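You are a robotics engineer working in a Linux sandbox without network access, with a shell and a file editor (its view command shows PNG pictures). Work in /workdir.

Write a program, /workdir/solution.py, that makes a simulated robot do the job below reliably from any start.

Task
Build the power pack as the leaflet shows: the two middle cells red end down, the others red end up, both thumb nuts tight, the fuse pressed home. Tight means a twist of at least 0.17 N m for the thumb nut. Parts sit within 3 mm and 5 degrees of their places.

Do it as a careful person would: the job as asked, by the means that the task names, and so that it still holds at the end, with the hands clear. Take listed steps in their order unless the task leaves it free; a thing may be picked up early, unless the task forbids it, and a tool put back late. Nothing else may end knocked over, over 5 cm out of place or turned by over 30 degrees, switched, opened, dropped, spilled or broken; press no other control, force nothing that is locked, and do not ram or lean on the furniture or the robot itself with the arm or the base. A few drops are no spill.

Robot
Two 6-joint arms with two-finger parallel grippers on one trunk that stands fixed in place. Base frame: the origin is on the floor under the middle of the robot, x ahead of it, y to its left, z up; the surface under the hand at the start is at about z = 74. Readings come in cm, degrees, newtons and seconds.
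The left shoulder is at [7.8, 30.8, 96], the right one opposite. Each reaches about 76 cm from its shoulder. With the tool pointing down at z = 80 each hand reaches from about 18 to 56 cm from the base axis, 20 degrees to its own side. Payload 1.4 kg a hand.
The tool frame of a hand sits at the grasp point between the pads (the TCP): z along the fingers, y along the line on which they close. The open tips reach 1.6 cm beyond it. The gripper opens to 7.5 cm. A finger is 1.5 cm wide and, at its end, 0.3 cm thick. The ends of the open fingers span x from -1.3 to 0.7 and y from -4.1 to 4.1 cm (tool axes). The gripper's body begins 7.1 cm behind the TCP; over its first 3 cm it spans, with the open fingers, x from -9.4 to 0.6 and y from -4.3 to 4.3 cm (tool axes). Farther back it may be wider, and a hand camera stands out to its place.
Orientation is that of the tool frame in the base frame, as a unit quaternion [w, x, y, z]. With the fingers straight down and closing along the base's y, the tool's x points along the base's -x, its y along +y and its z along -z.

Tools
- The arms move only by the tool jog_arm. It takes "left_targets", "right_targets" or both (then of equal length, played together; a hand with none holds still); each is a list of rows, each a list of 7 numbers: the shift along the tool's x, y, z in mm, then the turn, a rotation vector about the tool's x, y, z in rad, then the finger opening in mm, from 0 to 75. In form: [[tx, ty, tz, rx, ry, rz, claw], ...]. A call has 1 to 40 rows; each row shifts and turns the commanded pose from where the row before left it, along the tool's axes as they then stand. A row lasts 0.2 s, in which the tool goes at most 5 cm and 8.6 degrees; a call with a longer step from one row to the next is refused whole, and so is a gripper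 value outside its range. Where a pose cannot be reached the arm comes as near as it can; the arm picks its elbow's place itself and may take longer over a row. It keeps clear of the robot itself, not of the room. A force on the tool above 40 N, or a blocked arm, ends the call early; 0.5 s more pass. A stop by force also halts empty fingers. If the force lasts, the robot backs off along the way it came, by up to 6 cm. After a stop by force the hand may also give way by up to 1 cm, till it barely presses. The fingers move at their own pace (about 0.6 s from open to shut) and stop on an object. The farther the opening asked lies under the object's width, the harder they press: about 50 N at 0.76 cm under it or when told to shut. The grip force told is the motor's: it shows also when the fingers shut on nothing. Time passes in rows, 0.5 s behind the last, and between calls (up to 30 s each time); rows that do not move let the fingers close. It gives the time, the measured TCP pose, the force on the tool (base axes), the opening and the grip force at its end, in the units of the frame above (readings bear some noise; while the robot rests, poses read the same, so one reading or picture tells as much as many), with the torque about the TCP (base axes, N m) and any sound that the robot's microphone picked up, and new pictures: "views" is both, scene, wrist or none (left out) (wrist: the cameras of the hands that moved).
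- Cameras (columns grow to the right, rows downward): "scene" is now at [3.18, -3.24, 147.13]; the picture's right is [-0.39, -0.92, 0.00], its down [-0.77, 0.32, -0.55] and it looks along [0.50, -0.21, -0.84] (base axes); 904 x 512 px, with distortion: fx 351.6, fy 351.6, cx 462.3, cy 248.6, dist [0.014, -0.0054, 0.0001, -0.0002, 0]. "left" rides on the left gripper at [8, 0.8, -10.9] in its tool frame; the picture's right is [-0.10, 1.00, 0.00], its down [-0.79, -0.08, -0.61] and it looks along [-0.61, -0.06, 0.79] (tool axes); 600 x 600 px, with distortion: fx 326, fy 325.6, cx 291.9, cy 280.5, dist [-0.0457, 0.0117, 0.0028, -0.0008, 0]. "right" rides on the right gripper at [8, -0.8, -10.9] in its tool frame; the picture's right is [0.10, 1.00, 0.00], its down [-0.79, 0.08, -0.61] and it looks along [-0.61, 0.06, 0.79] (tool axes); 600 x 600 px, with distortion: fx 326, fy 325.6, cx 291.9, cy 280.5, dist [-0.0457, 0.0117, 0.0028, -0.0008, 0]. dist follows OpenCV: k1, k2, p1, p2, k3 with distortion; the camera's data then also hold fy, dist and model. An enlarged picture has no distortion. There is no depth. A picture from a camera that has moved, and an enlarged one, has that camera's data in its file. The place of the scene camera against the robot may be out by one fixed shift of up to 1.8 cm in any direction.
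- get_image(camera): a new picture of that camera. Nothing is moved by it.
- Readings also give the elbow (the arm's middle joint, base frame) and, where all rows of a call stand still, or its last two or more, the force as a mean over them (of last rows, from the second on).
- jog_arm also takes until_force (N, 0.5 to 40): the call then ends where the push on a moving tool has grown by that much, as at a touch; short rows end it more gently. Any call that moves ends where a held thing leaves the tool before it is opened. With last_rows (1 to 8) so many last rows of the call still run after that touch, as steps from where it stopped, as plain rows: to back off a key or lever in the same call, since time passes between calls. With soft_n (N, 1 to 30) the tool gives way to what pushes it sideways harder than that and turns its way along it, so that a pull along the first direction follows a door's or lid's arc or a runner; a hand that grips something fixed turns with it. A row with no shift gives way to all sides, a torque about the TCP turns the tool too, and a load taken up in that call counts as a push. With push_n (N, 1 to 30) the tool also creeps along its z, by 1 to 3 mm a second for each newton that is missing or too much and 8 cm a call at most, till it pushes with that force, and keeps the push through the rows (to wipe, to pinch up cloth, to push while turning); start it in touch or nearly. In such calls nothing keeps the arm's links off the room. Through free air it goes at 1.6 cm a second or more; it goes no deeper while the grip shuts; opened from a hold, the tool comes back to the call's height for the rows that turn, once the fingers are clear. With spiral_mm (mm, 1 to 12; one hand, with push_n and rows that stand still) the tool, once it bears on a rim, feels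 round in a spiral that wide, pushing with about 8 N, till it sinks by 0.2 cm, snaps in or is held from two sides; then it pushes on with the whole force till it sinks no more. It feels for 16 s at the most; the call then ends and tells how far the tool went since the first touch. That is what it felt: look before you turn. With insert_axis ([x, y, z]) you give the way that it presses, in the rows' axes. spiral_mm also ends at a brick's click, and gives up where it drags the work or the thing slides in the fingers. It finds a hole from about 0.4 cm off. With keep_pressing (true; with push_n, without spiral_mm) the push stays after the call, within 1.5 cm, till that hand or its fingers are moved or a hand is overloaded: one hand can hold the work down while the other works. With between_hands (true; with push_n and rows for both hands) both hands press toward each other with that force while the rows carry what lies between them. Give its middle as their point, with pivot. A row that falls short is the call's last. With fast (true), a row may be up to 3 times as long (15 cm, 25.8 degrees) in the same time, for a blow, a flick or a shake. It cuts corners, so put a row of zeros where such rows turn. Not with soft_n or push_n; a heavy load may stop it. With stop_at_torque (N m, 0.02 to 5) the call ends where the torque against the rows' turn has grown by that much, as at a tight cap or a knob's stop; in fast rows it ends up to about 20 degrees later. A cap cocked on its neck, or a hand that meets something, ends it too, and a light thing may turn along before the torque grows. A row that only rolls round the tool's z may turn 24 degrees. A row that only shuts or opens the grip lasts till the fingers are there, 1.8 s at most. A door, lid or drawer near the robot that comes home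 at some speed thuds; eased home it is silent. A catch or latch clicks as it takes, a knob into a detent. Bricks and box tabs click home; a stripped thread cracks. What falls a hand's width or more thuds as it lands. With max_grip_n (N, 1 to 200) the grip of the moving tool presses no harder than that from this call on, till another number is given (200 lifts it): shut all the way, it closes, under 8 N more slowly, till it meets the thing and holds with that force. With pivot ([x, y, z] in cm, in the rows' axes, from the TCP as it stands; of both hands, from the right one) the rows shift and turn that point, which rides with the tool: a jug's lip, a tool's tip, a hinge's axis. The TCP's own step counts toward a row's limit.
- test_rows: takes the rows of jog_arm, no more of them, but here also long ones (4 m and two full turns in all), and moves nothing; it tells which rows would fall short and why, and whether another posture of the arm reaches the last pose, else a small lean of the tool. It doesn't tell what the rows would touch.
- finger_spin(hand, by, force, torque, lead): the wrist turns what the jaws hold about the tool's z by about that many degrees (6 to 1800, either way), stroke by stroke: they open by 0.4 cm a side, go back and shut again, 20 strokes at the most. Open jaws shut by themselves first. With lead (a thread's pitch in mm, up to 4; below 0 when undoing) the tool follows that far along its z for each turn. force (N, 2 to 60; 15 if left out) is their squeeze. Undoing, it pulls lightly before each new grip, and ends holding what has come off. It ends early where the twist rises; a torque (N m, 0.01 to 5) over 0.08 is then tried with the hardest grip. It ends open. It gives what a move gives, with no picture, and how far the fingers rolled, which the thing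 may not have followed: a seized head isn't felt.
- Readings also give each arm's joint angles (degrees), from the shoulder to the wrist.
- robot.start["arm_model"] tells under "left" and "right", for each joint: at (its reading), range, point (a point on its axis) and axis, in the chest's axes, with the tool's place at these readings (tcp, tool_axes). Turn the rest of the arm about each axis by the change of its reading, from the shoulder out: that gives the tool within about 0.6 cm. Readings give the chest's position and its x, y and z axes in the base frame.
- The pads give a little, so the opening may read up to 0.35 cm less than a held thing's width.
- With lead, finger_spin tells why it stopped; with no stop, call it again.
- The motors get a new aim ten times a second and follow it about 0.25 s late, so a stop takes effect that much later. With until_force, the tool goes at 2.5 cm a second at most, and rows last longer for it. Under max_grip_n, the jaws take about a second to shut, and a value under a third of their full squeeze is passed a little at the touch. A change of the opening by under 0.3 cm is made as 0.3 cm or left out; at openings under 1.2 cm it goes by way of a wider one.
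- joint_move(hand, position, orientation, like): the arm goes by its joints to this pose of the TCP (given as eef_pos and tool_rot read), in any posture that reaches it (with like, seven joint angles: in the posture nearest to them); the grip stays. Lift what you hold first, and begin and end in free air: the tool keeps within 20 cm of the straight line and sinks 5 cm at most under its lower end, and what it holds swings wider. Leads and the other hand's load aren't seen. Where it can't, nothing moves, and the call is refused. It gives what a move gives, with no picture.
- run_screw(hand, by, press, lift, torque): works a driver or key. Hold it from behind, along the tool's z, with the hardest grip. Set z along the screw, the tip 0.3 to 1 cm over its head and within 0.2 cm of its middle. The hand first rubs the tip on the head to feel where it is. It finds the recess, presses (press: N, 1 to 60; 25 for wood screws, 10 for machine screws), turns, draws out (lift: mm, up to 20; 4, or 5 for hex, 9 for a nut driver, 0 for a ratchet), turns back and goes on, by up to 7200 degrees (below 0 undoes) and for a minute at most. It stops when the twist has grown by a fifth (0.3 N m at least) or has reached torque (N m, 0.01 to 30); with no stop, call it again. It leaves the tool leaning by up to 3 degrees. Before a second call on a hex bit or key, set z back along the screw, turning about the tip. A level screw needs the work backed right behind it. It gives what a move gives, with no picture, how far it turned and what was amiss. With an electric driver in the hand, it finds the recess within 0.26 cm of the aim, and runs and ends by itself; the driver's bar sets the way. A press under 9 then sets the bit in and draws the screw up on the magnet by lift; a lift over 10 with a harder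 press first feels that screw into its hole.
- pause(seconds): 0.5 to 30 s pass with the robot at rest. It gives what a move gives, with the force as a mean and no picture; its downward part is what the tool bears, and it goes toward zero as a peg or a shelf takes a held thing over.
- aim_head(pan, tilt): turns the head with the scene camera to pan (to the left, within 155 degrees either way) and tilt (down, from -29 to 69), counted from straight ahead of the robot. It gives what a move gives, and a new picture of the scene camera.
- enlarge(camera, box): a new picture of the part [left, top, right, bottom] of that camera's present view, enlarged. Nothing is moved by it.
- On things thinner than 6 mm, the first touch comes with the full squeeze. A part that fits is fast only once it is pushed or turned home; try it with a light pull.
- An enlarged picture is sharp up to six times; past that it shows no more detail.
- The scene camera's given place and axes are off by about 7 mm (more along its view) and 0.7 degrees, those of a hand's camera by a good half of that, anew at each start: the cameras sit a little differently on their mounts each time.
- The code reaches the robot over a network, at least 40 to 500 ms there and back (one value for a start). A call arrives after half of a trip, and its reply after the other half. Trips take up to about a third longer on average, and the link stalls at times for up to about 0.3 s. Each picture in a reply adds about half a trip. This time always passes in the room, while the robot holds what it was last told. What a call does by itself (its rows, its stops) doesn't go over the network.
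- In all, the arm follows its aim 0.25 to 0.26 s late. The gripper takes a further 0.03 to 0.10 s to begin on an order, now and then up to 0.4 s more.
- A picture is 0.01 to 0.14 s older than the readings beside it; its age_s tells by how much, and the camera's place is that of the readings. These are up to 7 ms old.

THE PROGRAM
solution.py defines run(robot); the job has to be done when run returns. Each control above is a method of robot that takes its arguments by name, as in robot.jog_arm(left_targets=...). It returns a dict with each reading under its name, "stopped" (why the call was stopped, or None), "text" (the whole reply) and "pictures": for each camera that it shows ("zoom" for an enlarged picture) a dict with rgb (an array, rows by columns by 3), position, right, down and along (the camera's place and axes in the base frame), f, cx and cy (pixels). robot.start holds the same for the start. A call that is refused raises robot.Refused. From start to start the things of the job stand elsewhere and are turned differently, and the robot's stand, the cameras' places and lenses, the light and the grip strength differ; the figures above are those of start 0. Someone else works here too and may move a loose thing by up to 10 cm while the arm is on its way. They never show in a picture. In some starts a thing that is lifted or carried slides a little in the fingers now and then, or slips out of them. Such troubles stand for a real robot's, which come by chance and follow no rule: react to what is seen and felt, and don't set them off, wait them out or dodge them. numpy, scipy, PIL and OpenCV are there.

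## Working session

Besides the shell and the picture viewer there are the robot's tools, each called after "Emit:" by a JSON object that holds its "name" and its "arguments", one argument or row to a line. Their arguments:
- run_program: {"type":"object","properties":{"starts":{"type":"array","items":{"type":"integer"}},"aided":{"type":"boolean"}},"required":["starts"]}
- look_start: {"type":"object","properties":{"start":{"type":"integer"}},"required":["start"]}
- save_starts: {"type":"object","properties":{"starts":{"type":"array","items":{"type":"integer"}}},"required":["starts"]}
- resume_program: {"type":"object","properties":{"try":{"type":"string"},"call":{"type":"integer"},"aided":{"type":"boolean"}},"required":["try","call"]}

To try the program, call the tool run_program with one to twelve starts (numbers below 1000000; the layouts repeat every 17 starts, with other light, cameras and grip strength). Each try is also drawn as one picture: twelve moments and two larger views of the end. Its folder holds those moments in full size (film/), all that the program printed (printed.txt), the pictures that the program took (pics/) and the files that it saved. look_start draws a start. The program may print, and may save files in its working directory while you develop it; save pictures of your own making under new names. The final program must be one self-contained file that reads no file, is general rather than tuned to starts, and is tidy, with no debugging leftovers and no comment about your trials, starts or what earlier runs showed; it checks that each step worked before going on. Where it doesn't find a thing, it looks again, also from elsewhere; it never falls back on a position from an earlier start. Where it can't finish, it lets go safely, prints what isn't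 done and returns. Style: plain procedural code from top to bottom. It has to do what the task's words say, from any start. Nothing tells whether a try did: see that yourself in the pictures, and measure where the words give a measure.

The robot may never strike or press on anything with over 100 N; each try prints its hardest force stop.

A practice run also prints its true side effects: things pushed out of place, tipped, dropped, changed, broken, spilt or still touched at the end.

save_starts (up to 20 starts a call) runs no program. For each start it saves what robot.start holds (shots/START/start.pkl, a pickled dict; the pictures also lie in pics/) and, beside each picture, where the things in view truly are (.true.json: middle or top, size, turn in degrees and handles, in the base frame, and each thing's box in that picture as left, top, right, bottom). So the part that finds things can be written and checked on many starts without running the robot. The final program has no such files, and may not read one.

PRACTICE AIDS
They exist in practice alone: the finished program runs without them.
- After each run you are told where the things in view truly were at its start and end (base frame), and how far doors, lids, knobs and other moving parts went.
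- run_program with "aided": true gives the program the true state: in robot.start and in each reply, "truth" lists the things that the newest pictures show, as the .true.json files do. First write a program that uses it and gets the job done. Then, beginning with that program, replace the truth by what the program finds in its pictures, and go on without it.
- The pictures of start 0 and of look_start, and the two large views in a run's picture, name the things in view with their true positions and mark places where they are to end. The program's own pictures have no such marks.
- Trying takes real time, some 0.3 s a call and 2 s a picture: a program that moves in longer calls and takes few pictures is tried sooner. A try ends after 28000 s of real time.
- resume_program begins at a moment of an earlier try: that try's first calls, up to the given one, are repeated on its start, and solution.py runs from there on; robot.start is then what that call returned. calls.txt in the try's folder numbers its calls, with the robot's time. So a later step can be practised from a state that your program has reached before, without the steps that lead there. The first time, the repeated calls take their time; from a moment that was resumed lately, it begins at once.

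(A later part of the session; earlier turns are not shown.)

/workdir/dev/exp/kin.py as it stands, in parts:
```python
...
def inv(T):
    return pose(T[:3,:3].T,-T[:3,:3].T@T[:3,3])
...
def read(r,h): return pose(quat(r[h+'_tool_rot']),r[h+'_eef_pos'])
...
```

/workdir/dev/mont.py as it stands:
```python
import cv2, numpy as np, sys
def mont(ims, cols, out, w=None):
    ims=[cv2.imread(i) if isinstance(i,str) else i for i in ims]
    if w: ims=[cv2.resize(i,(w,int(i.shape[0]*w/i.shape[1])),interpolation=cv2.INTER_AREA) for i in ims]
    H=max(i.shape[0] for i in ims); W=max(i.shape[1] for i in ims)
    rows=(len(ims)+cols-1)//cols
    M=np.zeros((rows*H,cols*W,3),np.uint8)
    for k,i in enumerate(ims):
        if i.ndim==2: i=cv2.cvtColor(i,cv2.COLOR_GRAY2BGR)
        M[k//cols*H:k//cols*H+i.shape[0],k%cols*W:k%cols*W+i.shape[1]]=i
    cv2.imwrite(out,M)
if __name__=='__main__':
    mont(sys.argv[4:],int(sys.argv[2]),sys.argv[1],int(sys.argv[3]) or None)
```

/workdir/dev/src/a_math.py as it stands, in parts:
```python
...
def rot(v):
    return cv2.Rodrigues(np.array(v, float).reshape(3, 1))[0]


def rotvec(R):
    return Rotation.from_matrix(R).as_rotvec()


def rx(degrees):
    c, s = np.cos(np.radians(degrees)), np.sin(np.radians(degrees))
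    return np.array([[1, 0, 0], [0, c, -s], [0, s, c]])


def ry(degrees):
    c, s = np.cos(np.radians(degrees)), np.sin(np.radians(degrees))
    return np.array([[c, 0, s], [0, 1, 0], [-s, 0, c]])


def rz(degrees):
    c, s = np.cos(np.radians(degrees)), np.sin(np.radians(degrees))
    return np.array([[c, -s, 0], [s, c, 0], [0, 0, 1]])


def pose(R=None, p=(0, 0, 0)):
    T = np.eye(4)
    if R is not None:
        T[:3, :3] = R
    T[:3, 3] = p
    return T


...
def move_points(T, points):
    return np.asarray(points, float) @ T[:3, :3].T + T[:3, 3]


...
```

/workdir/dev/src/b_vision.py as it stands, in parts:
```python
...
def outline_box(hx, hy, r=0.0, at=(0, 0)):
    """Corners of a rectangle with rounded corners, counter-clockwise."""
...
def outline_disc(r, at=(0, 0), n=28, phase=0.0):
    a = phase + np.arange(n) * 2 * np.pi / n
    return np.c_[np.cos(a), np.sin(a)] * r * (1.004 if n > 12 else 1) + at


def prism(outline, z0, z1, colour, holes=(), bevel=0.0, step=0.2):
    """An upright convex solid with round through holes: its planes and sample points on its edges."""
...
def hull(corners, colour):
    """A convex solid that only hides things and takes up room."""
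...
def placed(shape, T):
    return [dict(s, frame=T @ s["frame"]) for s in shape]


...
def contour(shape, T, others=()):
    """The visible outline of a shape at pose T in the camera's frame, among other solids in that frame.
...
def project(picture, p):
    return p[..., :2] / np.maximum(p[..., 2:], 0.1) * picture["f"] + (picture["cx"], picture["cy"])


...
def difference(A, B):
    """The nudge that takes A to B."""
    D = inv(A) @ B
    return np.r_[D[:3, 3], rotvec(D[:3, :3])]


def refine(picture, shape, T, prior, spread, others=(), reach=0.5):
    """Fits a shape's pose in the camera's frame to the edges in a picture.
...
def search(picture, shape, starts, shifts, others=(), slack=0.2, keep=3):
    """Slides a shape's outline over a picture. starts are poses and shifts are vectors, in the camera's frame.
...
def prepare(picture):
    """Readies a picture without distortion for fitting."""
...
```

View /workdir/dev/a.png

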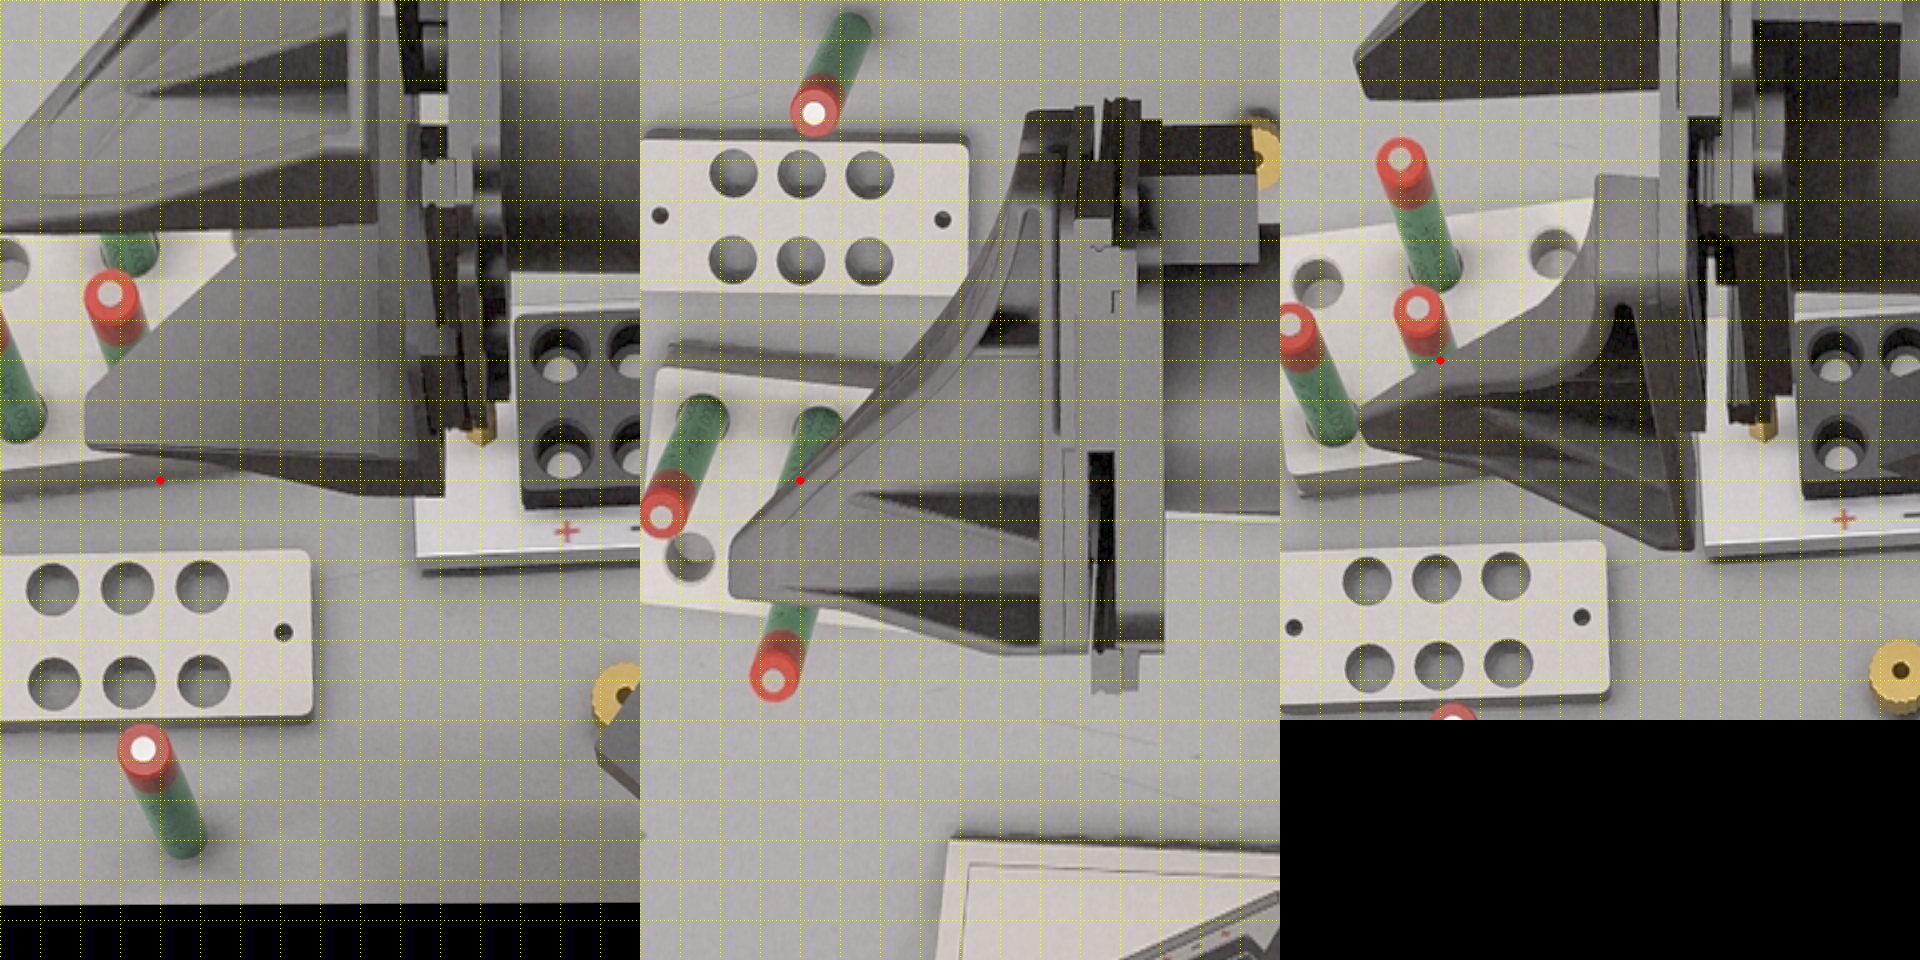

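View /workdir/dev/b.png

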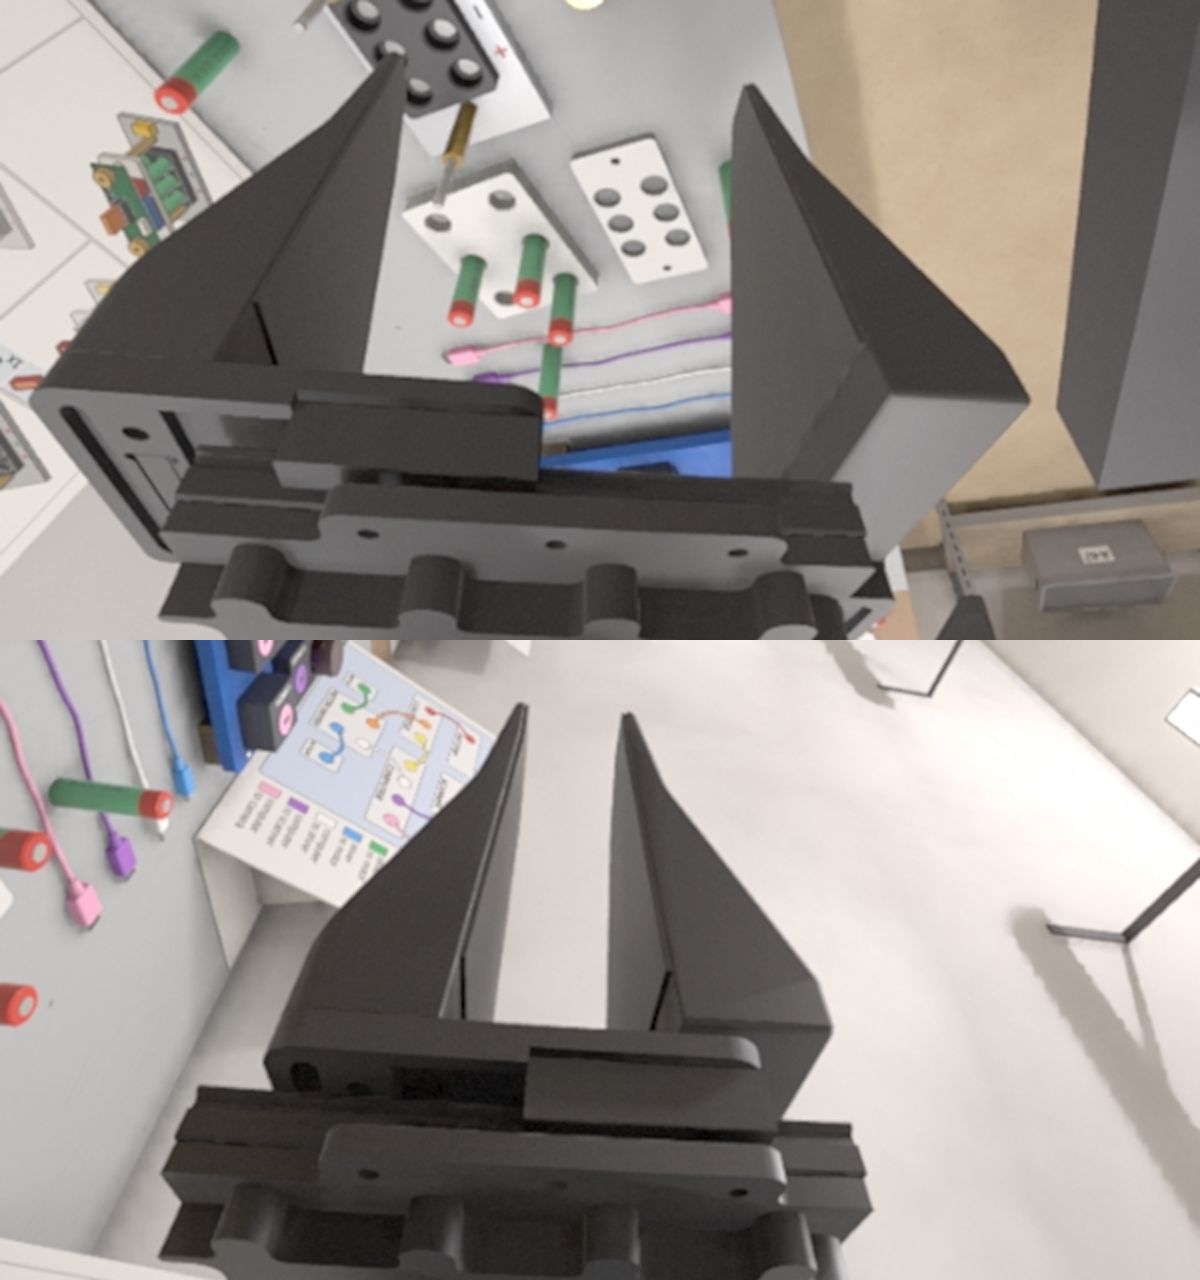

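```bash
cd /workdir; cat > dev/src/c_models.py <<'EOF'


# ----------------------------------------------------------------------------- the parts
# Each part's frame sits in the middle of its underside, with z up and x along the pack.

COLUMN, ROW, POST = 2.7, 1.7, 5.6
SOCKETS = [(i * COLUMN, j * ROW) for i in (0, -1, 1) for j in (1, -1)]
POSTS = [(-POST, 0), (POST, 0)]


def decal(outline, z, colour):
    return prism(outline, z, z + 0.01, colour)


BASE = [prism(outline_box(8.2, 4.5), 0, 1.0, "grey", bevel=0.08, step=0.3),
        prism(outline_box(4.25, 3.15, 0.4), 1.0, 2.3, "black", [(x, y, 0.98) for x, y in SOCKETS]),
        prism(outline_box(0.8, 1.2, 0.15, (7.4, 0)), 1.0, 2.2, "brass", bevel=0.12)]
BASE += [decal(outline_disc(0.6, at), 1.2, "white") for at in SOCKETS]
BASE += [prism(outline_disc(0.62, at, 6), 1.0, 6.3, "brass") for at in POSTS]
BASE += [prism(outline_disc(0.29, at, 16), 6.3, 9.9, "grey", bevel=0.08) for at in POSTS]
CELL = [prism(outline_disc(0.9), 0, 5.4, "green", bevel=0.05), prism(outline_disc(0.9), 5.4, 6.5, "red", bevel=0.05),
        decal(outline_disc(0.4), 6.5, "grey")]
FRAME = [prism(outline_box(6.6, 2.95, 0.5), 0, 0.8, "white",
               [(x, y, 0.98) for x, y in SOCKETS] + [(x, y, 0.37) for x, y in POSTS])]
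WIDE = [prism(outline_box(2.6, 2.95, 0.6), 0, 1.2, "blue", bevel=0.05), decal(outline_box(1.95, 2.25), 1.2, "orange")]
NARROW = [prism(outline_box(1.25, 2.95, 0.6), 0, 1.2, "red", bevel=0.05), decal(outline_box(0.58, 2.25), 1.2, "orange")]
BOARD = [prism(outline_box(6.6, 2.5), 1.3, 1.5, "green", [(x, y, 0.38) for x, y in POSTS]),
         prism(outline_box(1.78, 0.55), 1.5, 2.9, "black"),
         prism(outline_box(1.15, 0.48, at=(-2.4, -1.8)), 1.5, 2.1, "white")]
BOARD += [prism(outline_box(0.43, 0.38, at=(x, 1.75)), 1.5, 1.7, "black") for x in (-0.6, 0.6, 1.8, 3.0)]
NUT = [prism(outline_disc(1.18), 0, 1.4, "brass", [(0, 0, 0.35)], step=0.15)]
FUSE = [prism(outline_box(1.45, 0.45, 0.1), 1.2, 3.3, "orange", bevel=0.08, step=0.15)]
FUSE += [prism(outline_box(0.45, 0.05, at=(x, 0)), 0, 1.2, "grey", step=0.15) for x in (-0.8, 0.8)]
HOLDER = [prism(outline_box(6.6, 4.6, 0.5), 0, 1.6, "white",
                [(x, y, 1.0) for x in (-4.6, 0, 4.6) for y in (-2.7, 2.7)], step=0.3)]
REST = [prism(outline_box(8.75, 3.5), 0, 0.5, "wood", step=0.4),
        prism(outline_box(0.48, 3.2, at=(-6.6, 0)), 0.5, 1.6, "wood", step=0.4),
        prism(outline_box(0.48, 3.2, at=(1.4, 0)), 0.5, 1.6, "wood", step=0.4),
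        prism(outline_box(0.9, 1.8, at=(6.85, 0)), 0.5, 2.1, "wood", step=0.4)]
FINGER = [(1.6, -0.6, 0.6, 0.25), (0.0, -2.1, 0.65, 0.65), (-5.0, -6.5, 0.7, 2.9), (-7.1, -8.8, 0.7, 3.2)]


def gripper_shape(opening, pad=0.0, colour="none"):
    """The fingers and the gripper's body in the tool's frame, each grown by pad."""
    solids = []
    for side in (-1, 1):
        for levels in zip(FINGER, FINGER[1:]):
            solids.append(hull([(x, side * (opening / 2 + y), z + pad * (z > 0)) for z, x0, x1, thick in levels
                                for x in (x0 - pad, x1 + pad) for y in (-pad, thick + pad)], colour))
    solids.append(hull([(x, y, z) for x in (-9.4, 0.8 + pad) for y in (-4.8, 4.8) for z in (-5.9, -9.5)], colour))
    return solids
EOF
cat > dev/src/d_kin.py <<'EOF'


# ----------------------------------------------------------------------------- the arms' geometry
# Joint angles are counted as on the right arm, with the wrist's sideways joint from its middle.

SIDE = {"left": 1, "right": -1}
LOW = np.array([-120, -60, 24, -84, -80, -112.0])
HIGH = np.array([120, 110, 168, 84, 80, 112.0])
AXES = (2, 1, 1, 1, 0, 2)


def link_frames(hand, q):
    """The frames of the six joints and of the tool."""
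    steps = [pose(rz(q[0]), (6, 30 * SIDE[hand], 96)), pose(ry(q[1]), (2, 0, 0)), pose(ry(q[2]), (0, 0, 26.4)),
             pose(ry(q[3]), (-6, 0, 24.5)), pose(rx(q[4]), (0, 0, 7.4)), pose(rz(q[5])), pose(p=(4.4, 0, 16.625))]
    frames = [steps[0]]
    for step in steps[1:]:
        frames.append(frames[-1] @ step)
    return frames


def forward(hand, q):
    return link_frames(hand, q)[-1]


def jacobian(hand, q):
    """The tool's shift (cm) and turn (degrees) in base axes for a degree of each joint."""
    frames = link_frames(hand, q)
    axes = np.array([F[:3, a] for F, a in zip(frames, AXES)])
    arms = frames[-1][:3, 3] - np.array([F[:3, 3] for F in frames[:6]])
    return np.r_[np.radians(np.cross(axes, arms).T), axes.T]


def inverse(hand, T):
    """The joint angles for a tool pose, or None where it is too far."""
    wrist = T[:3, 3] - T[:3, :3] @ (4.4, 0, 16.625) - (6, 30 * SIDE[hand], 96)
    q1 = np.degrees(np.arctan2(wrist[1], wrist[0]))
    M = rz(-q1) @ T[:3, :3]
    pitch = np.degrees(np.arctan2(M[0, 2], M[2, 2])) % 360
    q5 = np.degrees(np.arcsin(np.clip(-M[1, 2], -1, 1)))
    N = (ry(pitch) @ rx(q5)).T @ M
    out = np.hypot(wrist[0], wrist[1]) - 2 - 7.4 * np.sin(np.radians(pitch))
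    up = wrist[2] - 7.4 * np.cos(np.radians(pitch))
    forearm = np.hypot(24.5, 6)
    c = (out ** 2 + up ** 2 - 26.4 ** 2 - forearm ** 2) / (2 * 26.4 * forearm)
    if abs(c) > 1:
        return None
    bend = np.arccos(c)
    q2 = np.degrees(np.arctan2(out, up) - np.arctan2(forearm * np.sin(bend), 26.4 + forearm * c))
    q3 = np.degrees(bend + np.arctan2(6, 24.5))
    return np.array([q1, q2, q3, pitch - q2 - q3, q5, np.degrees(np.arctan2(N[1, 0], N[0, 0]))])


def room(hand, T):
    """How many degrees the joints keep from their limits at a tool pose; negative where it is out of reach."""
    q = inverse(hand, T)
    return -90.0 if q is None else float(np.minimum(q - LOW, HIGH - q).min())


def pointing(yaw, lean=0.0):
    """The tool pointing down with its camera toward -x, its tip leaning away from the camera, then turned by yaw."""
    return rz(yaw) @ ry(180 - lean)


def read_pose(reply, hand):
    w, x, y, z = reply[hand + "_tool_rot"]
    return pose(Rotation.from_quat([x, y, z, w]).as_matrix(), reply[hand + "_eef_pos"])
EOF
cat > dev/exp/e3.py <<'EOF'
import pickle,time
def rows_between(A,B,claw,step=4.5,turn=8.0):
    d=B[:3,3]-A[:3,3]; w=rotvec(A[:3,:3].T@B[:3,:3])
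    n=int(max(1,np.ceil(np.linalg.norm(d)/step),np.ceil(np.degrees(np.linalg.norm(w))/turn)))
    return [[*map(float,10*(A[:3,:3]@rot(w*k/n)).T@d/n),*map(float,w/n),claw] for k in range(n)]
LOG=[]
def run(robot):
    t0=time.time()
    cmd={h:inverse(h,read_pose(robot.start,h)) for h in SIDE}
    def go(h,q,claw=75,hold=8,tag=''):
        n=int(np.ceil(abs(q-cmd[h]).max()/10)) or 1
        Ts=[forward(h,cmd[h]+(q-cmd[h])*k/n) for k in range(n+1)]
        rows=sum([rows_between(a,b,claw) for a,b in zip(Ts,Ts[1:])],[])+[[0,0,0,0,0,0,claw]]*hold
        for k in range(0,len(rows),40): r=robot.jog_arm(**{h+'_targets':rows[k:k+40]},views='none')
        cmd[h]=q
        LOG.append(dict(h=h,cmd=q,tag=tag,r=r,claw=claw))
        if r['stopped']: print(tag,r['stopped'])
        return r
    def zoom(cam,box,tag):
        r=robot.enlarge(camera=cam,box=box); LOG.append(dict(tag=tag,r=r,h=cam))
    th=[t for t in robot.start['truth']['things'] if t['name']=='pack base'][0] if isinstance(robot.start['truth'],dict) else [t for t in robot.start['truth'] if t['name']=='pack base'][0]
    LOG.append(dict(tag='truth',th=th,h=''))
    CAM=np.array([8,0,-10.9]); AL=np.array([-0.61,0,0.79])
    B=np.array([*th['centre'][:2],76.])
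    rng=np.random.default_rng(1)
    park=lambda h:inverse(h,pose(pointing(0),(26,42*SIDE[h],98)))
    for h in SIDE: go(h,park(h))
    for h in ('right','left'):
        s=SIDE[h]; Q=[]
        while len(Q)<14:
            R=pointing(rng.uniform(-120,120),rng.uniform(-15,35))@rx(rng.uniform(-20,20))
            d=R@ry(rng.uniform(8,18))@AL
            T=pose(R,B-d*((B-R@CAM)[2]-rng.uniform(88,93))/d[2]-R@CAM)
            if room(h,T)>0 and d[2]<-0.55 and T[0,3]>20: Q.append(inverse(h,T))
        Q.sort(key=lambda q:q[5])
        for i,q in enumerate(Q):
            go(h,q-2.5,hold=2,tag='pre'); go(h,q,tag='up'); zoom(h,[110,30,490,410],'view')
            go(h,q+2.5,hold=2,tag='pre'); go(h,q,tag='dn')
            if i%3==0: zoom(h,[110,30,490,410],'view2')
        go(h,park(h))
    pickle.dump(LOG,open('log.pkl','wb'))
    print(time.time()-t0)
EOF
cat dev/src/a_math.py dev/src/d_kin.py dev/exp/e3.py > solution.py
```

```text
(no output)
```

Emit:
{"name": "run_program", "arguments": {
  "starts": [14,0],
  "aided": true
}}

```text
start 14: the program ran to its end; ended at 332 s after 154 calls; force stops 0; side effects: none; picture: runs/006_start14/film.png
truly, at the start (base frame, cm): pack base middle [34.4, -0.1, 78.9], turned -90.0 degrees; cell middle [47.2, 15.1, 77.2], turned -154.0 degrees; cell middle [43.3, 15.0, 77.2], turned -141.0 degrees; cell middle [46.4, 4.1, 77.2], turned 58.0 degrees; cell middle [34.7, 21.7, 77.6], turned -90.0 degrees; cell middle [34.7, 17.1, 77.6], turned -90.0 degrees; cell middle [34.7, 12.5, 77.6], turned -90.0 degrees; spacer frame middle [22.6, 15.0, 74.4], turned -74.0 degrees; wide contact cap middle [37.4, -33.6, 74.6], turned 98.0 degrees; narrow contact cap middle [45.1, -4.2, 74.6], turned -157.0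 degrees; protection board middle [34.6, -20.3, 76.2], turned -31.0 degrees; thumb nut middle [21.2, -2.6, 74.7], turned -70.0 degrees; thumb nut middle [23.1, -7.1, 74.7], turned -83.0 degrees; fuse middle [22.2, -30.8, 74.4], turned -86.0 degrees; board rest middle [32.8, -19.5, 75.0], turned -101.0 degrees; cell holder middle [37.4, 17.1, 74.8], turned -90.0 degrees
truly, at the end (base frame, cm): pack base middle [34.4, -0.1, 78.9], turned -90.0 degrees; cell middle [47.2, 15.1, 77.2], turned -154.0 degrees; cell middle [43.3, 15.0, 77.2], turned -141.0 degrees; cell middle [46.4, 4.1, 77.2], turned 58.0 degrees; cell middle [34.7, 21.7, 77.6], turned -90.0 degrees; cell middle [34.7, 17.1, 77.6], turned -90.0 degrees; cell middle [34.7, 12.5, 77.6], turned -90.0 degrees; spacer frame middle [22.6, 15.0, 74.4], turned -74.0 degrees; wide contact cap middle [37.4, -33.6, 74.6], turned 98.0 degrees; narrow contact cap middle [45.1, -4.2, 74.6], turned -157.0 degrees; protection board middle [34.6, -20.3, 76.2], turned -31.0 degrees; thumb nut middle [21.2, -2.6, 74.7], turned -70.0 degrees; thumb nut middle [23.1, -7.1, 74.7], turned -83.0 degrees; fuse middle [22.2, -30.8, 74.4], turned -86.0 degrees; blue plug middle [23.1, 41.5, 74.6], turned -90.0 degrees; white plug middle [22.9, 37.0, 74.6], turned -90.0 degrees
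193.27010774612427

start 0: the program ran to its end; ended at 282 s after 154 calls; force stops 0; side effects: none; picture: runs/006_start0/film.png
truly, at the start (base frame, cm): pack base middle [49.3, -1.8, 78.9], turned -88.0 degrees; cell middle [55.1, 30.1, 77.2], turned -114.0 degrees; cell middle [55.4, 16.2, 77.6], turned -85.0 degrees; cell middle [61.6, -5.3, 77.2], turned -59.0 degrees; cell middle [49.6, 20.3, 77.6], turned -85.0 degrees; cell middle [50.0, 15.7, 77.6], turned -85.0 degrees; cell middle [35.2, 14.9, 77.2], turned -122.0 degrees; spacer frame middle [42.1, 16.6, 74.4], turned -90.0 degrees; wide contact cap middle [35.0, -27.5, 74.6], turned -86.0 degrees; narrow contact cap middle [60.2, -35.5, 74.6], turned -81.0 degrees; protection board middle [43.4, -33.5, 75.4], turned -89.0 degrees; thumb nut middle [39.4, -1.3, 74.7], turned -172.0 degrees; thumb nut middle [38.4, -16.9, 74.7], turned 147.0 degrees; fuse middle [53.7, -41.5, 74.4], turned -51.0 degrees; blue plug middle [38.1, 41.5, 74.6], turned -90.0 degrees; white plug middle [37.9, 37.0, 74.6], turned -90.0 degrees
truly, at the end (base frame, cm): pack base middle [49.3, -1.8, 78.9], turned -88.0 degrees; cell middle [55.1, 30.1, 77.2], turned -114.0 degrees; cell middle [55.4, 16.2, 77.6], turned -85.0 degrees; cell middle [61.6, -5.3, 77.2], turned -59.0 degrees; cell middle [49.6, 20.3, 77.6], turned -85.0 degrees; cell middle [50.0, 15.7, 77.6], turned -85.0 degrees; cell middle [35.2, 14.9, 77.2], turned -122.0 degrees; spacer frame middle [42.1, 16.6, 74.4], turned -90.0 degrees; wide contact cap middle [35.0, -27.5, 74.6], turned -86.0 degrees; narrow contact cap middle [60.2, -35.5, 74.6], turned -81.0 degrees; protection board middle [43.4, -33.5, 75.4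], turned -89.0 degrees; thumb nut middle [39.4, -1.3, 74.7], turned -172.0 degrees; thumb nut middle [38.4, -16.9, 74.7], turned 147.0 degrees; fuse middle [53.7, -41.5, 74.4], turned -51.0 degrees; blue plug middle [38.1, 41.5, 74.6], turned -90.0 degrees; white plug middle [37.9, 37.0, 74.6], turned -90.0 degrees
170.54685640335083
```

```bash
cd /workdir; ls runs; du -sh runs; df -h . | tail -1
```

```text
002_start0
003_start0
004_start0
005_start0
006_start0
006_start14
200M	runs
/dev/vda        252G  1.6G   80G   2% /
```

```bash
cd /workdir; cat > dev/lib.py <<'EOF'
import glob,pickle,sys,time,os,json
for _f in sorted(glob.glob('/workdir/dev/src/*.py')): exec(compile(open(_f).read(),_f,'exec'))
np.set_printoptions(precision=2,suppress=True,linewidth=200)
sys.path.insert(0,'/workdir/dev')
from mont import mont
def overlay(pic,items,others=(),crop=True,scale=1,gamma=0.8):
    im=(255*(np.clip(pic['image'],0,255)/255)**gamma).astype(np.uint8)[...,::-1].copy()
    if scale!=1: im=cv2.resize(im,None,fx=scale,fy=scale,interpolation=cv2.INTER_CUBIC)
    U=[]
    for k,(shape,T) in enumerate(items):
        p,o,c,b=contour(shape,T,others); uv=(project(pic,move_points(T,p))+.5)*scale-.5; U.append(uv)
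        for u in uv:
            if abs(u).max()<5000: cv2.circle(im,(int(u[0]*16),int(u[1]*16)),12,[(255,0,255),(0,255,255),(255,255,0)][k%3],-1,cv2.LINE_AA,4)
    if crop and sum(len(u) for u in U):
        U=np.concatenate(U); a=np.maximum(U.min(0)-25,0).astype(int); b=(U.max(0)+25).astype(int)
        if (b-a).min()>10 and a[0]<im.shape[1]-10 and a[1]<im.shape[0]-10: im=im[a[1]:b[1],a[0]:b[0]]
    return im
EOF
cat > dev/an1.py <<'EOF'
from lib import *
out={}
for run in ('006_start14','006_start0'):
    L=pickle.load(open(f'/workdir/runs/{run}/log.pkl','rb'))
    th=L[0]['th']; W=pose(rz(th['yaw']),(*th['centre'][:2],74))
    for h in SIDE:
        U=np.array([l['cmd']-inverse(h,read_pose(l['r'],h)) for l in L if l['h']==h and l['tag']=='up'])
        D=np.array([l['cmd']-inverse(h,read_pose(l['r'],h)) for l in L if l['h']==h and l['tag']=='dn'])
        print(run,h,'half',((U-D)/2).mean(0),((U-D)/2).std(0),'bias',((U+D)/2).mean(0),((U+D)/2).std(0))
    ims=[];res=[]
    for i,l in enumerate(L):
        if not l['tag'].startswith('view'): continue
        h=l['h']; pic=prepare(l['r']['pictures']['zoom']); T0=inv(pic['frame'])@W
        tool=read_pose(L[i-1]['r'],h)
        G=placed(gripper_shape(7.5,0.5),inv(pic['frame'])@tool)
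        t=time.time()
        g=np.arange(-3,3.1,.3); sh=np.array([(a,b,c) for a in g for b in g for c in (-1.5,0,1.5)])
        best=search(pic,BASE,[T0@pose(rz(a)) for a in (-4,0,4)],sh,G,slack=0.25,keep=2)
        t1=time.time()
        R=[refine(pic,BASE,T,T,(2,2,2,5,5,5),G,reach=0.8) for s,T in best]
        T,sc,n=max(R,key=lambda r:r[1]); T,sc,n=refine(pic,BASE,T,T,(2,2,2,5,5,5),G,reach=0.3)
        C=W@inv(T); true=C@inv(pic['frame'])@tool
        print(h,l['tag'],inverse(h,tool).round(0),'%.2f %.2f'%(best[0][0],sc),n,'dp',true[:3,3]-tool[:3,3],'rot(tool)',np.degrees(difference(tool,true)[3:]),'%.1f %.1f'%(t1-t,time.time()-t1))
        res.append(dict(h=h,tag=l['tag'],tool=tool,frame=pic['frame'],T=T,W=W,sc=sc,i=i,lead=L[i-1]['cmd']-inverse(h,tool)))
        ims.append(overlay(pic,[(BASE,T)],G))
    out[run]=res
    mont(ims[:12],4,f'/workdir/dev/{"a" if run.endswith("14") else "b"}.png')
pickle.dump(out,open('/workdir/dev/an1.pkl','wb'))
EOF
cd dev; python3 an1.py | sed 's/  */ /g'
```

```text
006_start14 left half [0.21 1.06 0.79 0.57 0.64 0.62] [0.16 0.17 0.21 0.14 0.09 0.17] bias [ 0.03 -0.08 -0.12 -0.07 -0.16 0.09] [0.12 0.22 0.35 0.24 0.11 0.15]
006_start14 right half [0.3 1.03 0.61 0.67 0.6 0.43] [0.11 0.24 0.44 0.24 0.1 0.09] bias [-0.05 -0.2 0.02 -0.04 -0.04 -0.03] [0.18 0.29 0.55 0.35 0.12 0.19]
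right view [ 55. 48. 60. 78. 10. -45.] 0.89 0.76 820 dp [ 0.6 -1.44 0.14] rot(tool) [-3.53 1.71 -1.04] 0.3 0.1
right view2 [ 56. 51. 59. 80. 11. -44.] 0.82 0.74 808 dp [ 0.43 -1.25 0.14] rot(tool) [-3.53 2.08 -1.47] 0.2 0.1
right view [ 39. 23. 93. 53. -11. -22.] 0.88 0.81 740 dp [ 0.13 -1.39 0.22] rot(tool) [-1.96 3.87 0.61] 0.2 0.1
right view [ 34. 8. 105. 56. -13. -20.] 0.77 0.87 706 dp [-0.05 -1.29 0.69] rot(tool) [-1.83 3.92 0.93] 0.2 0.1
right view [ 47. 40. 62. 78. -1. -14.] 0.85 0.81 829 dp [ 0.29 -1.28 0.35] rot(tool) [-1.67 3.7 -0.05] 0.2 0.1
right view2 [ 47. 42. 64. 79. 0. -13.] 0.85 0.80 814 dp [ 0.17 -1.13 0.31] rot(tool) [-1.65 4.06 -0.2 ] 0.2 0.1
right view [ 33. 4. 121. 30. -17. -10.] 0.77 0.72 667 dp [-0.16 -1.51 0.33] rot(tool) [-0.99 4.55 1.44] 0.2 0.1
right view [43. 40. 70. 75. -4. -3.] 0.82 0.79 768 dp [ 0.35 -1.21 0.53] rot(tool) [-0.84 3.91 0.49] 0.2 0.1
right view [55. 37. 69. 79. 9. 16.] 0.83 0.73 759 dp [ 0.38 -1.41 0.28] rot(tool) [-0.1 3.82 -0.88] 0.2 0.1
right view2 [55. 39. 70. 80. 10. 17.] 0.84 0.72 730 dp [ 0.17 -1.26 0.28] rot(tool) [ 0.22 3.83 -1.06] 0.2 0.1
right view [60. 29. 79. 69. 15. 23.] 0.79 0.70 759 dp [ 0.36 -1.6 0.08] rot(tool) [ 0.38 4.05 -1.28] 0.3 0.1
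right view [ 59. -12. 138. 21. 17. 47.] 0.78 0.71 564 dp [-0.21 -1.7 -1.12] rot(tool) [ 2.59 2.18 -2.03] 0.2 0.1
right view [40. 36. 78. 67. -9. 51.] 0.84 0.64 695 dp [ 0.08 -1.53 0.18] rot(tool) [ 1.2 2.38 -0.71] 0.2 0.1
right view2 [41. 37. 79. 68. -8. 52.] 0.85 0.64 610 dp [-0.09 -1.06 0.35] rot(tool) [ 2.61 2.56 -0.57] 0.2 0.1
right view [62. 30. 77. 74. 14. 60.] 0.78 0.76 662 dp [-0.32 -1.75 -0.55] rot(tool) [ 2.5 0.23 -1.03] 0.2 0.1
right view [ 66. 19. 104. 49. 25. 81.] 0.74 0.70 560 dp [ 0. -1.86 -0.91] rot(tool) [ 3.23 0.05 -2.29] 0.2 0.1
right view [ 33. 40. 66. 78. -15. 86.] 0.82 0.71 852 dp [ 0.24 -1.16 0.37] rot(tool) [2.75 1.4 0.66] 0.2 0.1
right view2 [ 34. 43. 66. 80. -13. 87.] 0.82 0.73 844 dp [ 0.12 -0.95 0.28] rot(tool) [3.3 1.33 0.31] 0.2 0.1
right view [40. 41. 59. 83. -5. 92.] 0.86 0.72 795 dp [-0.01 -1.02 0.2 ] rot(tool) [3.07 0.02 0.09] 0.2 0.1
left view [ -50. 26. 88. 59. -5. -112.] 0.78 0.69 699 dp [-0.64 -0.65 0.12] rot(tool) [ 2.94 2.88 -1.57] 0.3 0.1
left view2 [ -50. 28. 91. 60. -4. -111.] 0.80 0.68 732 dp [-0.51 -0.54 -0.12] rot(tool) [ 2.65 2.64 -1.64] 0.2 0.1
left view [ -44. 38. 66. 77. 6. -100.] 0.80 0.79 752 dp [-0.41 -0.64 -0.08] rot(tool) [ 3.27 1.96 -1.02] 0.2 0.1
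left view [-36. 49. 57. 81. 10. -61.] 0.80 0.71 719 dp [-0.22 -0.56 -0.53] rot(tool) [ 3.91 -0.83 -1.09] 0.2 0.1
left view [-46. 12. 102. 51. 2. -61.] 0.89 0.73 632 dp [-0.77 -0.77 -0.15] rot(tool) [ 3.89 -1.67 -1.34] 0.2 0.1
left view2 [-44. 14. 104. 52. 3. -59.] 0.86 0.69 660 dp [-0.22 -0.91 -0.14] rot(tool) [ 2.48 -0.72 -2.01] 0.2 0.1
left view [-50. 27. 88. 60. -3. -37.] 0.80 0.68 667 dp [-0.27 -1.29 -0.39] rot(tool) [ 1.93 -1.27 -2.47] 0.2 0.1
left view [-57. 28. 88. 55. -16. -20.] 0.82 0.67 709 dp [-0.44 -1.29 -0.47] rot(tool) [ 1.69 -1.96 -2.8 ] 0.2 0.1
left view [-59. 35. 73. 71. -17. -4.] 0.84 0.68 734 dp [-0.59 -1.4 -0.71] rot(tool) [ 1.25 -2.18 -2.69] 0.2 0.1
left view2 [-59. 37. 74. 72. -15. -2.] 0.80 0.67 742 dp [-0.56 -1.17 -0.85] rot(tool) [ 1.11 -2.05 -2.63] 0.2 0.1
left view [-31. 22. 89. 67. 18. 16.] 0.76 0.78 691 dp [-0.32 -1. 0.12] rot(tool) [-1.03 -2.66 -0.85] 0.2 0.1
left view [-29. 16. 99. 55. 21. 16.] 0.74 0.75 680 dp [-0.24 -1.04 0.47] rot(tool) [-1.22 -2.06 -0.63] 0.2 0.1
left view [-44. 17. 95. 55. 4. 28.] 0.84 0.71 692 dp [-0.54 -1.33 0.14] rot(tool) [-1.27 -2.29 -1.51] 0.2 0.1
left view2 [-44. 19. 97. 56. 5. 29.] 0.80 0.72 707 dp [-0.44 -1.23 0. ] rot(tool) [-1.08 -1.79 -1.65] 0.2 0.1
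left view [-57. 17. 104. 44. -12. 35.] 0.83 0.64 706 dp [-0.62 -1.54 0.23] rot(tool) [ 0.1 -1.19 -2.41] 0.2 0.1
left view [-48. 27. 85. 60. -0. 40.] 0.80 0.73 748 dp [-0.7 -1.34 -0.12] rot(tool) [-1.95 -1.94 -1.61] 0.2 0.1
left view [-43. 8. 112. 43. 2. 57.] 0.78 0.73 711 dp [-0.73 -1.19 0.35] rot(tool) [-2.69 -1.44 -1.38] 0.2 0.1
left view2 [-42. 10. 113. 44. 3. 58.] 0.74 0.72 697 dp [-0.66 -1. 0.22] rot(tool) [-2.55 -1.2 -1.52] 0.2 0.1
left view [-17. 19. 99. 59. 32. 84.] 0.69 0.61 607 dp [-0.3 -0.51 0.6 ] rot(tool) [-3.64 0.17 0.41] 0.2 0.1
006_start0 left half [0.16 1.08 0.66 0.55 0.59 0.58] [0.06 0.21 0.34 0.14 0.12 0.13] bias [-0.1 -0.14 -0.13 -0.06 -0.05 -0.04] [0.05 0.22 0.35 0.22 0.13 0.06]
006_start0 right half [0.16 1.21 0.71 0.71 0.76 0.55] [0.09 0.25 0.25 0.18 0.08 0.1 ] bias [ 0.04 -0.22 -0.03 -0.07 -0.02 0.08] [0.09 0.14 0.29 0.22 0.14 0.09]
right view [ 27. 56. 37. 78. -13. -34.] 0.87 0.83 735 dp [0.02 0.92 0.5 ] rot(tool) [ 2.66 -0.42 -3.55] 0.2 0.1
right view2 [ 27. 59. 38. 79. -11. -33.] 0.81 0.80 736 dp [-0.1 0.99 0.33] rot(tool) [ 2.69 -0.2 -3.48] 0.2 0.1
right view [ 21. 37. 63. 71. -15. -34.] 0.82 0.81 707 dp [0.05 0.82 1.08] rot(tool) [ 2.79 0.18 -3.19] 0.2 0.1
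right view [ 39. 57. 40. 76. 9. -30.] 0.91 0.69 773 dp [-0.13 1.23 0.34] rot(tool) [ 2.32 -0.92 -3.05] 0.2 0.1
right view [ 35. 52. 44. 76. 3. -27.] 0.87 0.65 765 dp [-0.02 1.2 0.56] rot(tool) [ 2.26 -0.57 -3.26] 0.2 0.1
right view2 [ 36. 55. 46. 77. 5. -26.] 0.86 0.65 751 dp [-0.18 1.18 0.27] rot(tool) [ 2.63 -0.57 -3.04] 0.2 0.1
right view [ 21. 31. 85. 44. -21. -23.] 0.69 0.73 678 dp [-0.03 0.58 0.72] rot(tool) [ 2.55 -0.82 -3.63] 0.2 0.1
right view [ 40. 26. 89. 42. 9. -23.] 0.80 0.70 737 dp [-0.16 1.08 0.74] rot(tool) [ 1.94 -0.99 -2.92] 0.2 0.1
right view [ 37. -3. 121. 32. 4. 2.] 0.78 0.75 577 dp [-0.51 0.78 0.71] rot(tool) [ 1.93 -2.48 -3.08] 0.2 0.1
right view2 [ 38. -1. 123. 34. 6. 4.] 0.83 0.75 537 dp [-0.66 1. 0.68] rot(tool) [ 2.36 -2.24 -3.07] 0.2 0.1
right view [43. 51. 43. 79. 14. 5.] 0.90 0.74 768 dp [-0.42 1.21 0.1 ] rot(tool) [ 2.2 -2.98 -2.69] 0.2 0.1
right view [ 48. 15. 104. 38. 20. 26.] 0.82 0.73 594 dp [-0.44 0.94 0.05] rot(tool) [ 1.1 -3.77 -2.65] 0.2 0.1
right view [ 35. 7. 120. 16. 3. 26.] 0.80 0.66 637 dp [0.42 0.83 1.13] rot(tool) [ 0.96 -0.8 -2.4 ] 0.2 0.1
right view2 [ 35. 9. 122. 17. 5. 27.] 0.82 0.72 573 dp [0.37 0.96 1.11] rot(tool) [ 1.26 -0.39 -2.61] 0.2 0.1
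right view [ 24. 52. 50. 72. -15. 57.] 0.87 0.71 601 dp [-0.23 0.12 -0. ] rot(tool) [-1.88 -3.07 -4.38] 0.2 0.1
right view [46. 32. 85. 46. 21. 60.] 0.78 0.70 550 dp [-0.42 0.74 0.38] rot(tool) [-1.12 -3.08 -2.71] 0.2 0.1
right view [34. 36. 76. 51. 7. 69.] 0.87 0.67 664 dp [-0.11 0.39 0.56] rot(tool) [-1.63 -1.95 -2.97] 0.2 0.1
right view2 [34. 38. 77. 52. 8. 70.] 0.86 0.64 709 dp [0.09 0.52 0.4 ] rot(tool) [-0.87 -1.4 -3.64] 0.2 0.1
right view [ 23. 43. 60. 66. -13. 83.] 0.82 0.60 717 dp [0.21 0.29 0.28] rot(tool) [-0.98 -1.61 -3.36] 0.2 0.1
left view [-54. 44. 65. 60. -33. -70.] 0.84 0.70 560 dp [-0.53 0.1 -0.37] rot(tool) [-1.87 -3.94 -0. ] 0.2 0.1
left view2 [-54. 46. 66. 61. -31. -69.] 0.87 0.66 496 dp [-0.2 0.18 -0.53] rot(tool) [-2.81 -3.75 -0.3 ] 0.2 0.1
left view [-33. 43. 57. 66. 4. -49.] 0.77 0.69 743 dp [-0.19 0.19 -0.15] rot(tool) [-3.75 -1.42 -0.78] 0.2 0.1
left view [-41. 47. 49. 75. -6. -47.] 0.83 0.73 683 dp [-0.56 0.15 -0.35] rot(tool) [-3.66 -2.9 -0.38] 0.2 0.1
left view [-43. 53. 42. 72. -14. -37.] 0.83 0.75 720 dp [-0.1 0.34 -0.08] rot(tool) [-3.46 -0.81 0.09] 0.2 0.1
left view2 [-42. 55. 43. 73. -13. -36.] 0.73 0.77 595 dp [ 0.04 0.36 -0.12] rot(tool) [-4.07 -0.28 -0.45] 0.2 0.1
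left view [-35. 60. 35. 79. 1. -30.] 0.78 0.71 597 dp [-0.43 0.26 -0.08] rot(tool) [-4.47 -1.23 -0.68] 0.2 0.1
left view [-48. 32. 78. 54. -18. -20.] 0.81 0.71 646 dp [-0.37 0.32 0.11] rot(tool) [-3.98 -0.07 -0.23] 0.2 0.1
left view [-35. 37. 71. 56. 3. -7.] 0.75 0.73 646 dp [-0.31 0.41 0.4 ] rot(tool) [-4.29 1.72 -0.77] 0.2 0.1
left view2 [-34. 39. 72. 58. 4. -6.] 0.71 0.73 545 dp [-0.37 0.65 0.34] rot(tool) [-4.37 1.77 -1.05] 0.2 0.1
left view [-26. 20. 104. 24. 16. 7.] 0.72 0.68 576 dp [-0.44 0.6 -0.19] rot(tool) [-3.65 2.08 -0.89] 0.2 0.1
left view [-32. 46. 55. 67. 6. 20.] 0.80 0.74 667 dp [-0.05 0.45 0.34] rot(tool) [-3.15 3.38 -0.78] 0.2 0.1
left view [-25. 51. 49. 72. 17. 29.] 0.70 0.78 671 dp [-0.07 0.59 0.47] rot(tool) [-2.94 4. -0.96] 0.2 0.1
left view2 [-25. 53. 51. 73. 18. 31.] 0.68 0.76 643 dp [0.04 0.84 0.3 ] rot(tool) [-2.61 3.94 -1.22] 0.2 0.1
left view [-34. 52. 39. 77. 6. 39.] 0.78 0.79 717 dp [0.1 0.5 0.41] rot(tool) [-2.08 4.08 -0.54] 0.2 0.1
left view [-33. 24. 90. 43. 2. 41.] 0.76 0.72 660 dp [-0.08 0.61 0.52] rot(tool) [-1.57 4. -0.65] 0.2 0.1
left view [-42. 42. 67. 55. -9. 50.] 0.79 0.75 729 dp [0.08 0.4 0.81] rot(tool) [-1.01 4.44 -0.13] 0.2 0.1
left view2 [-42. 44. 67. 57. -7. 51.] 0.79 0.74 708 dp [0.22 0.6 0.72] rot(tool) [-0.57 4.87 -0.29] 0.2 0.1
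left view [-27. 27. 93. 36. 12. 74.] 0.64 0.67 695 dp [-0.01 0.75 0.53] rot(tool) [ 0.29 4.52 -0.41] 0.3 0.1
```

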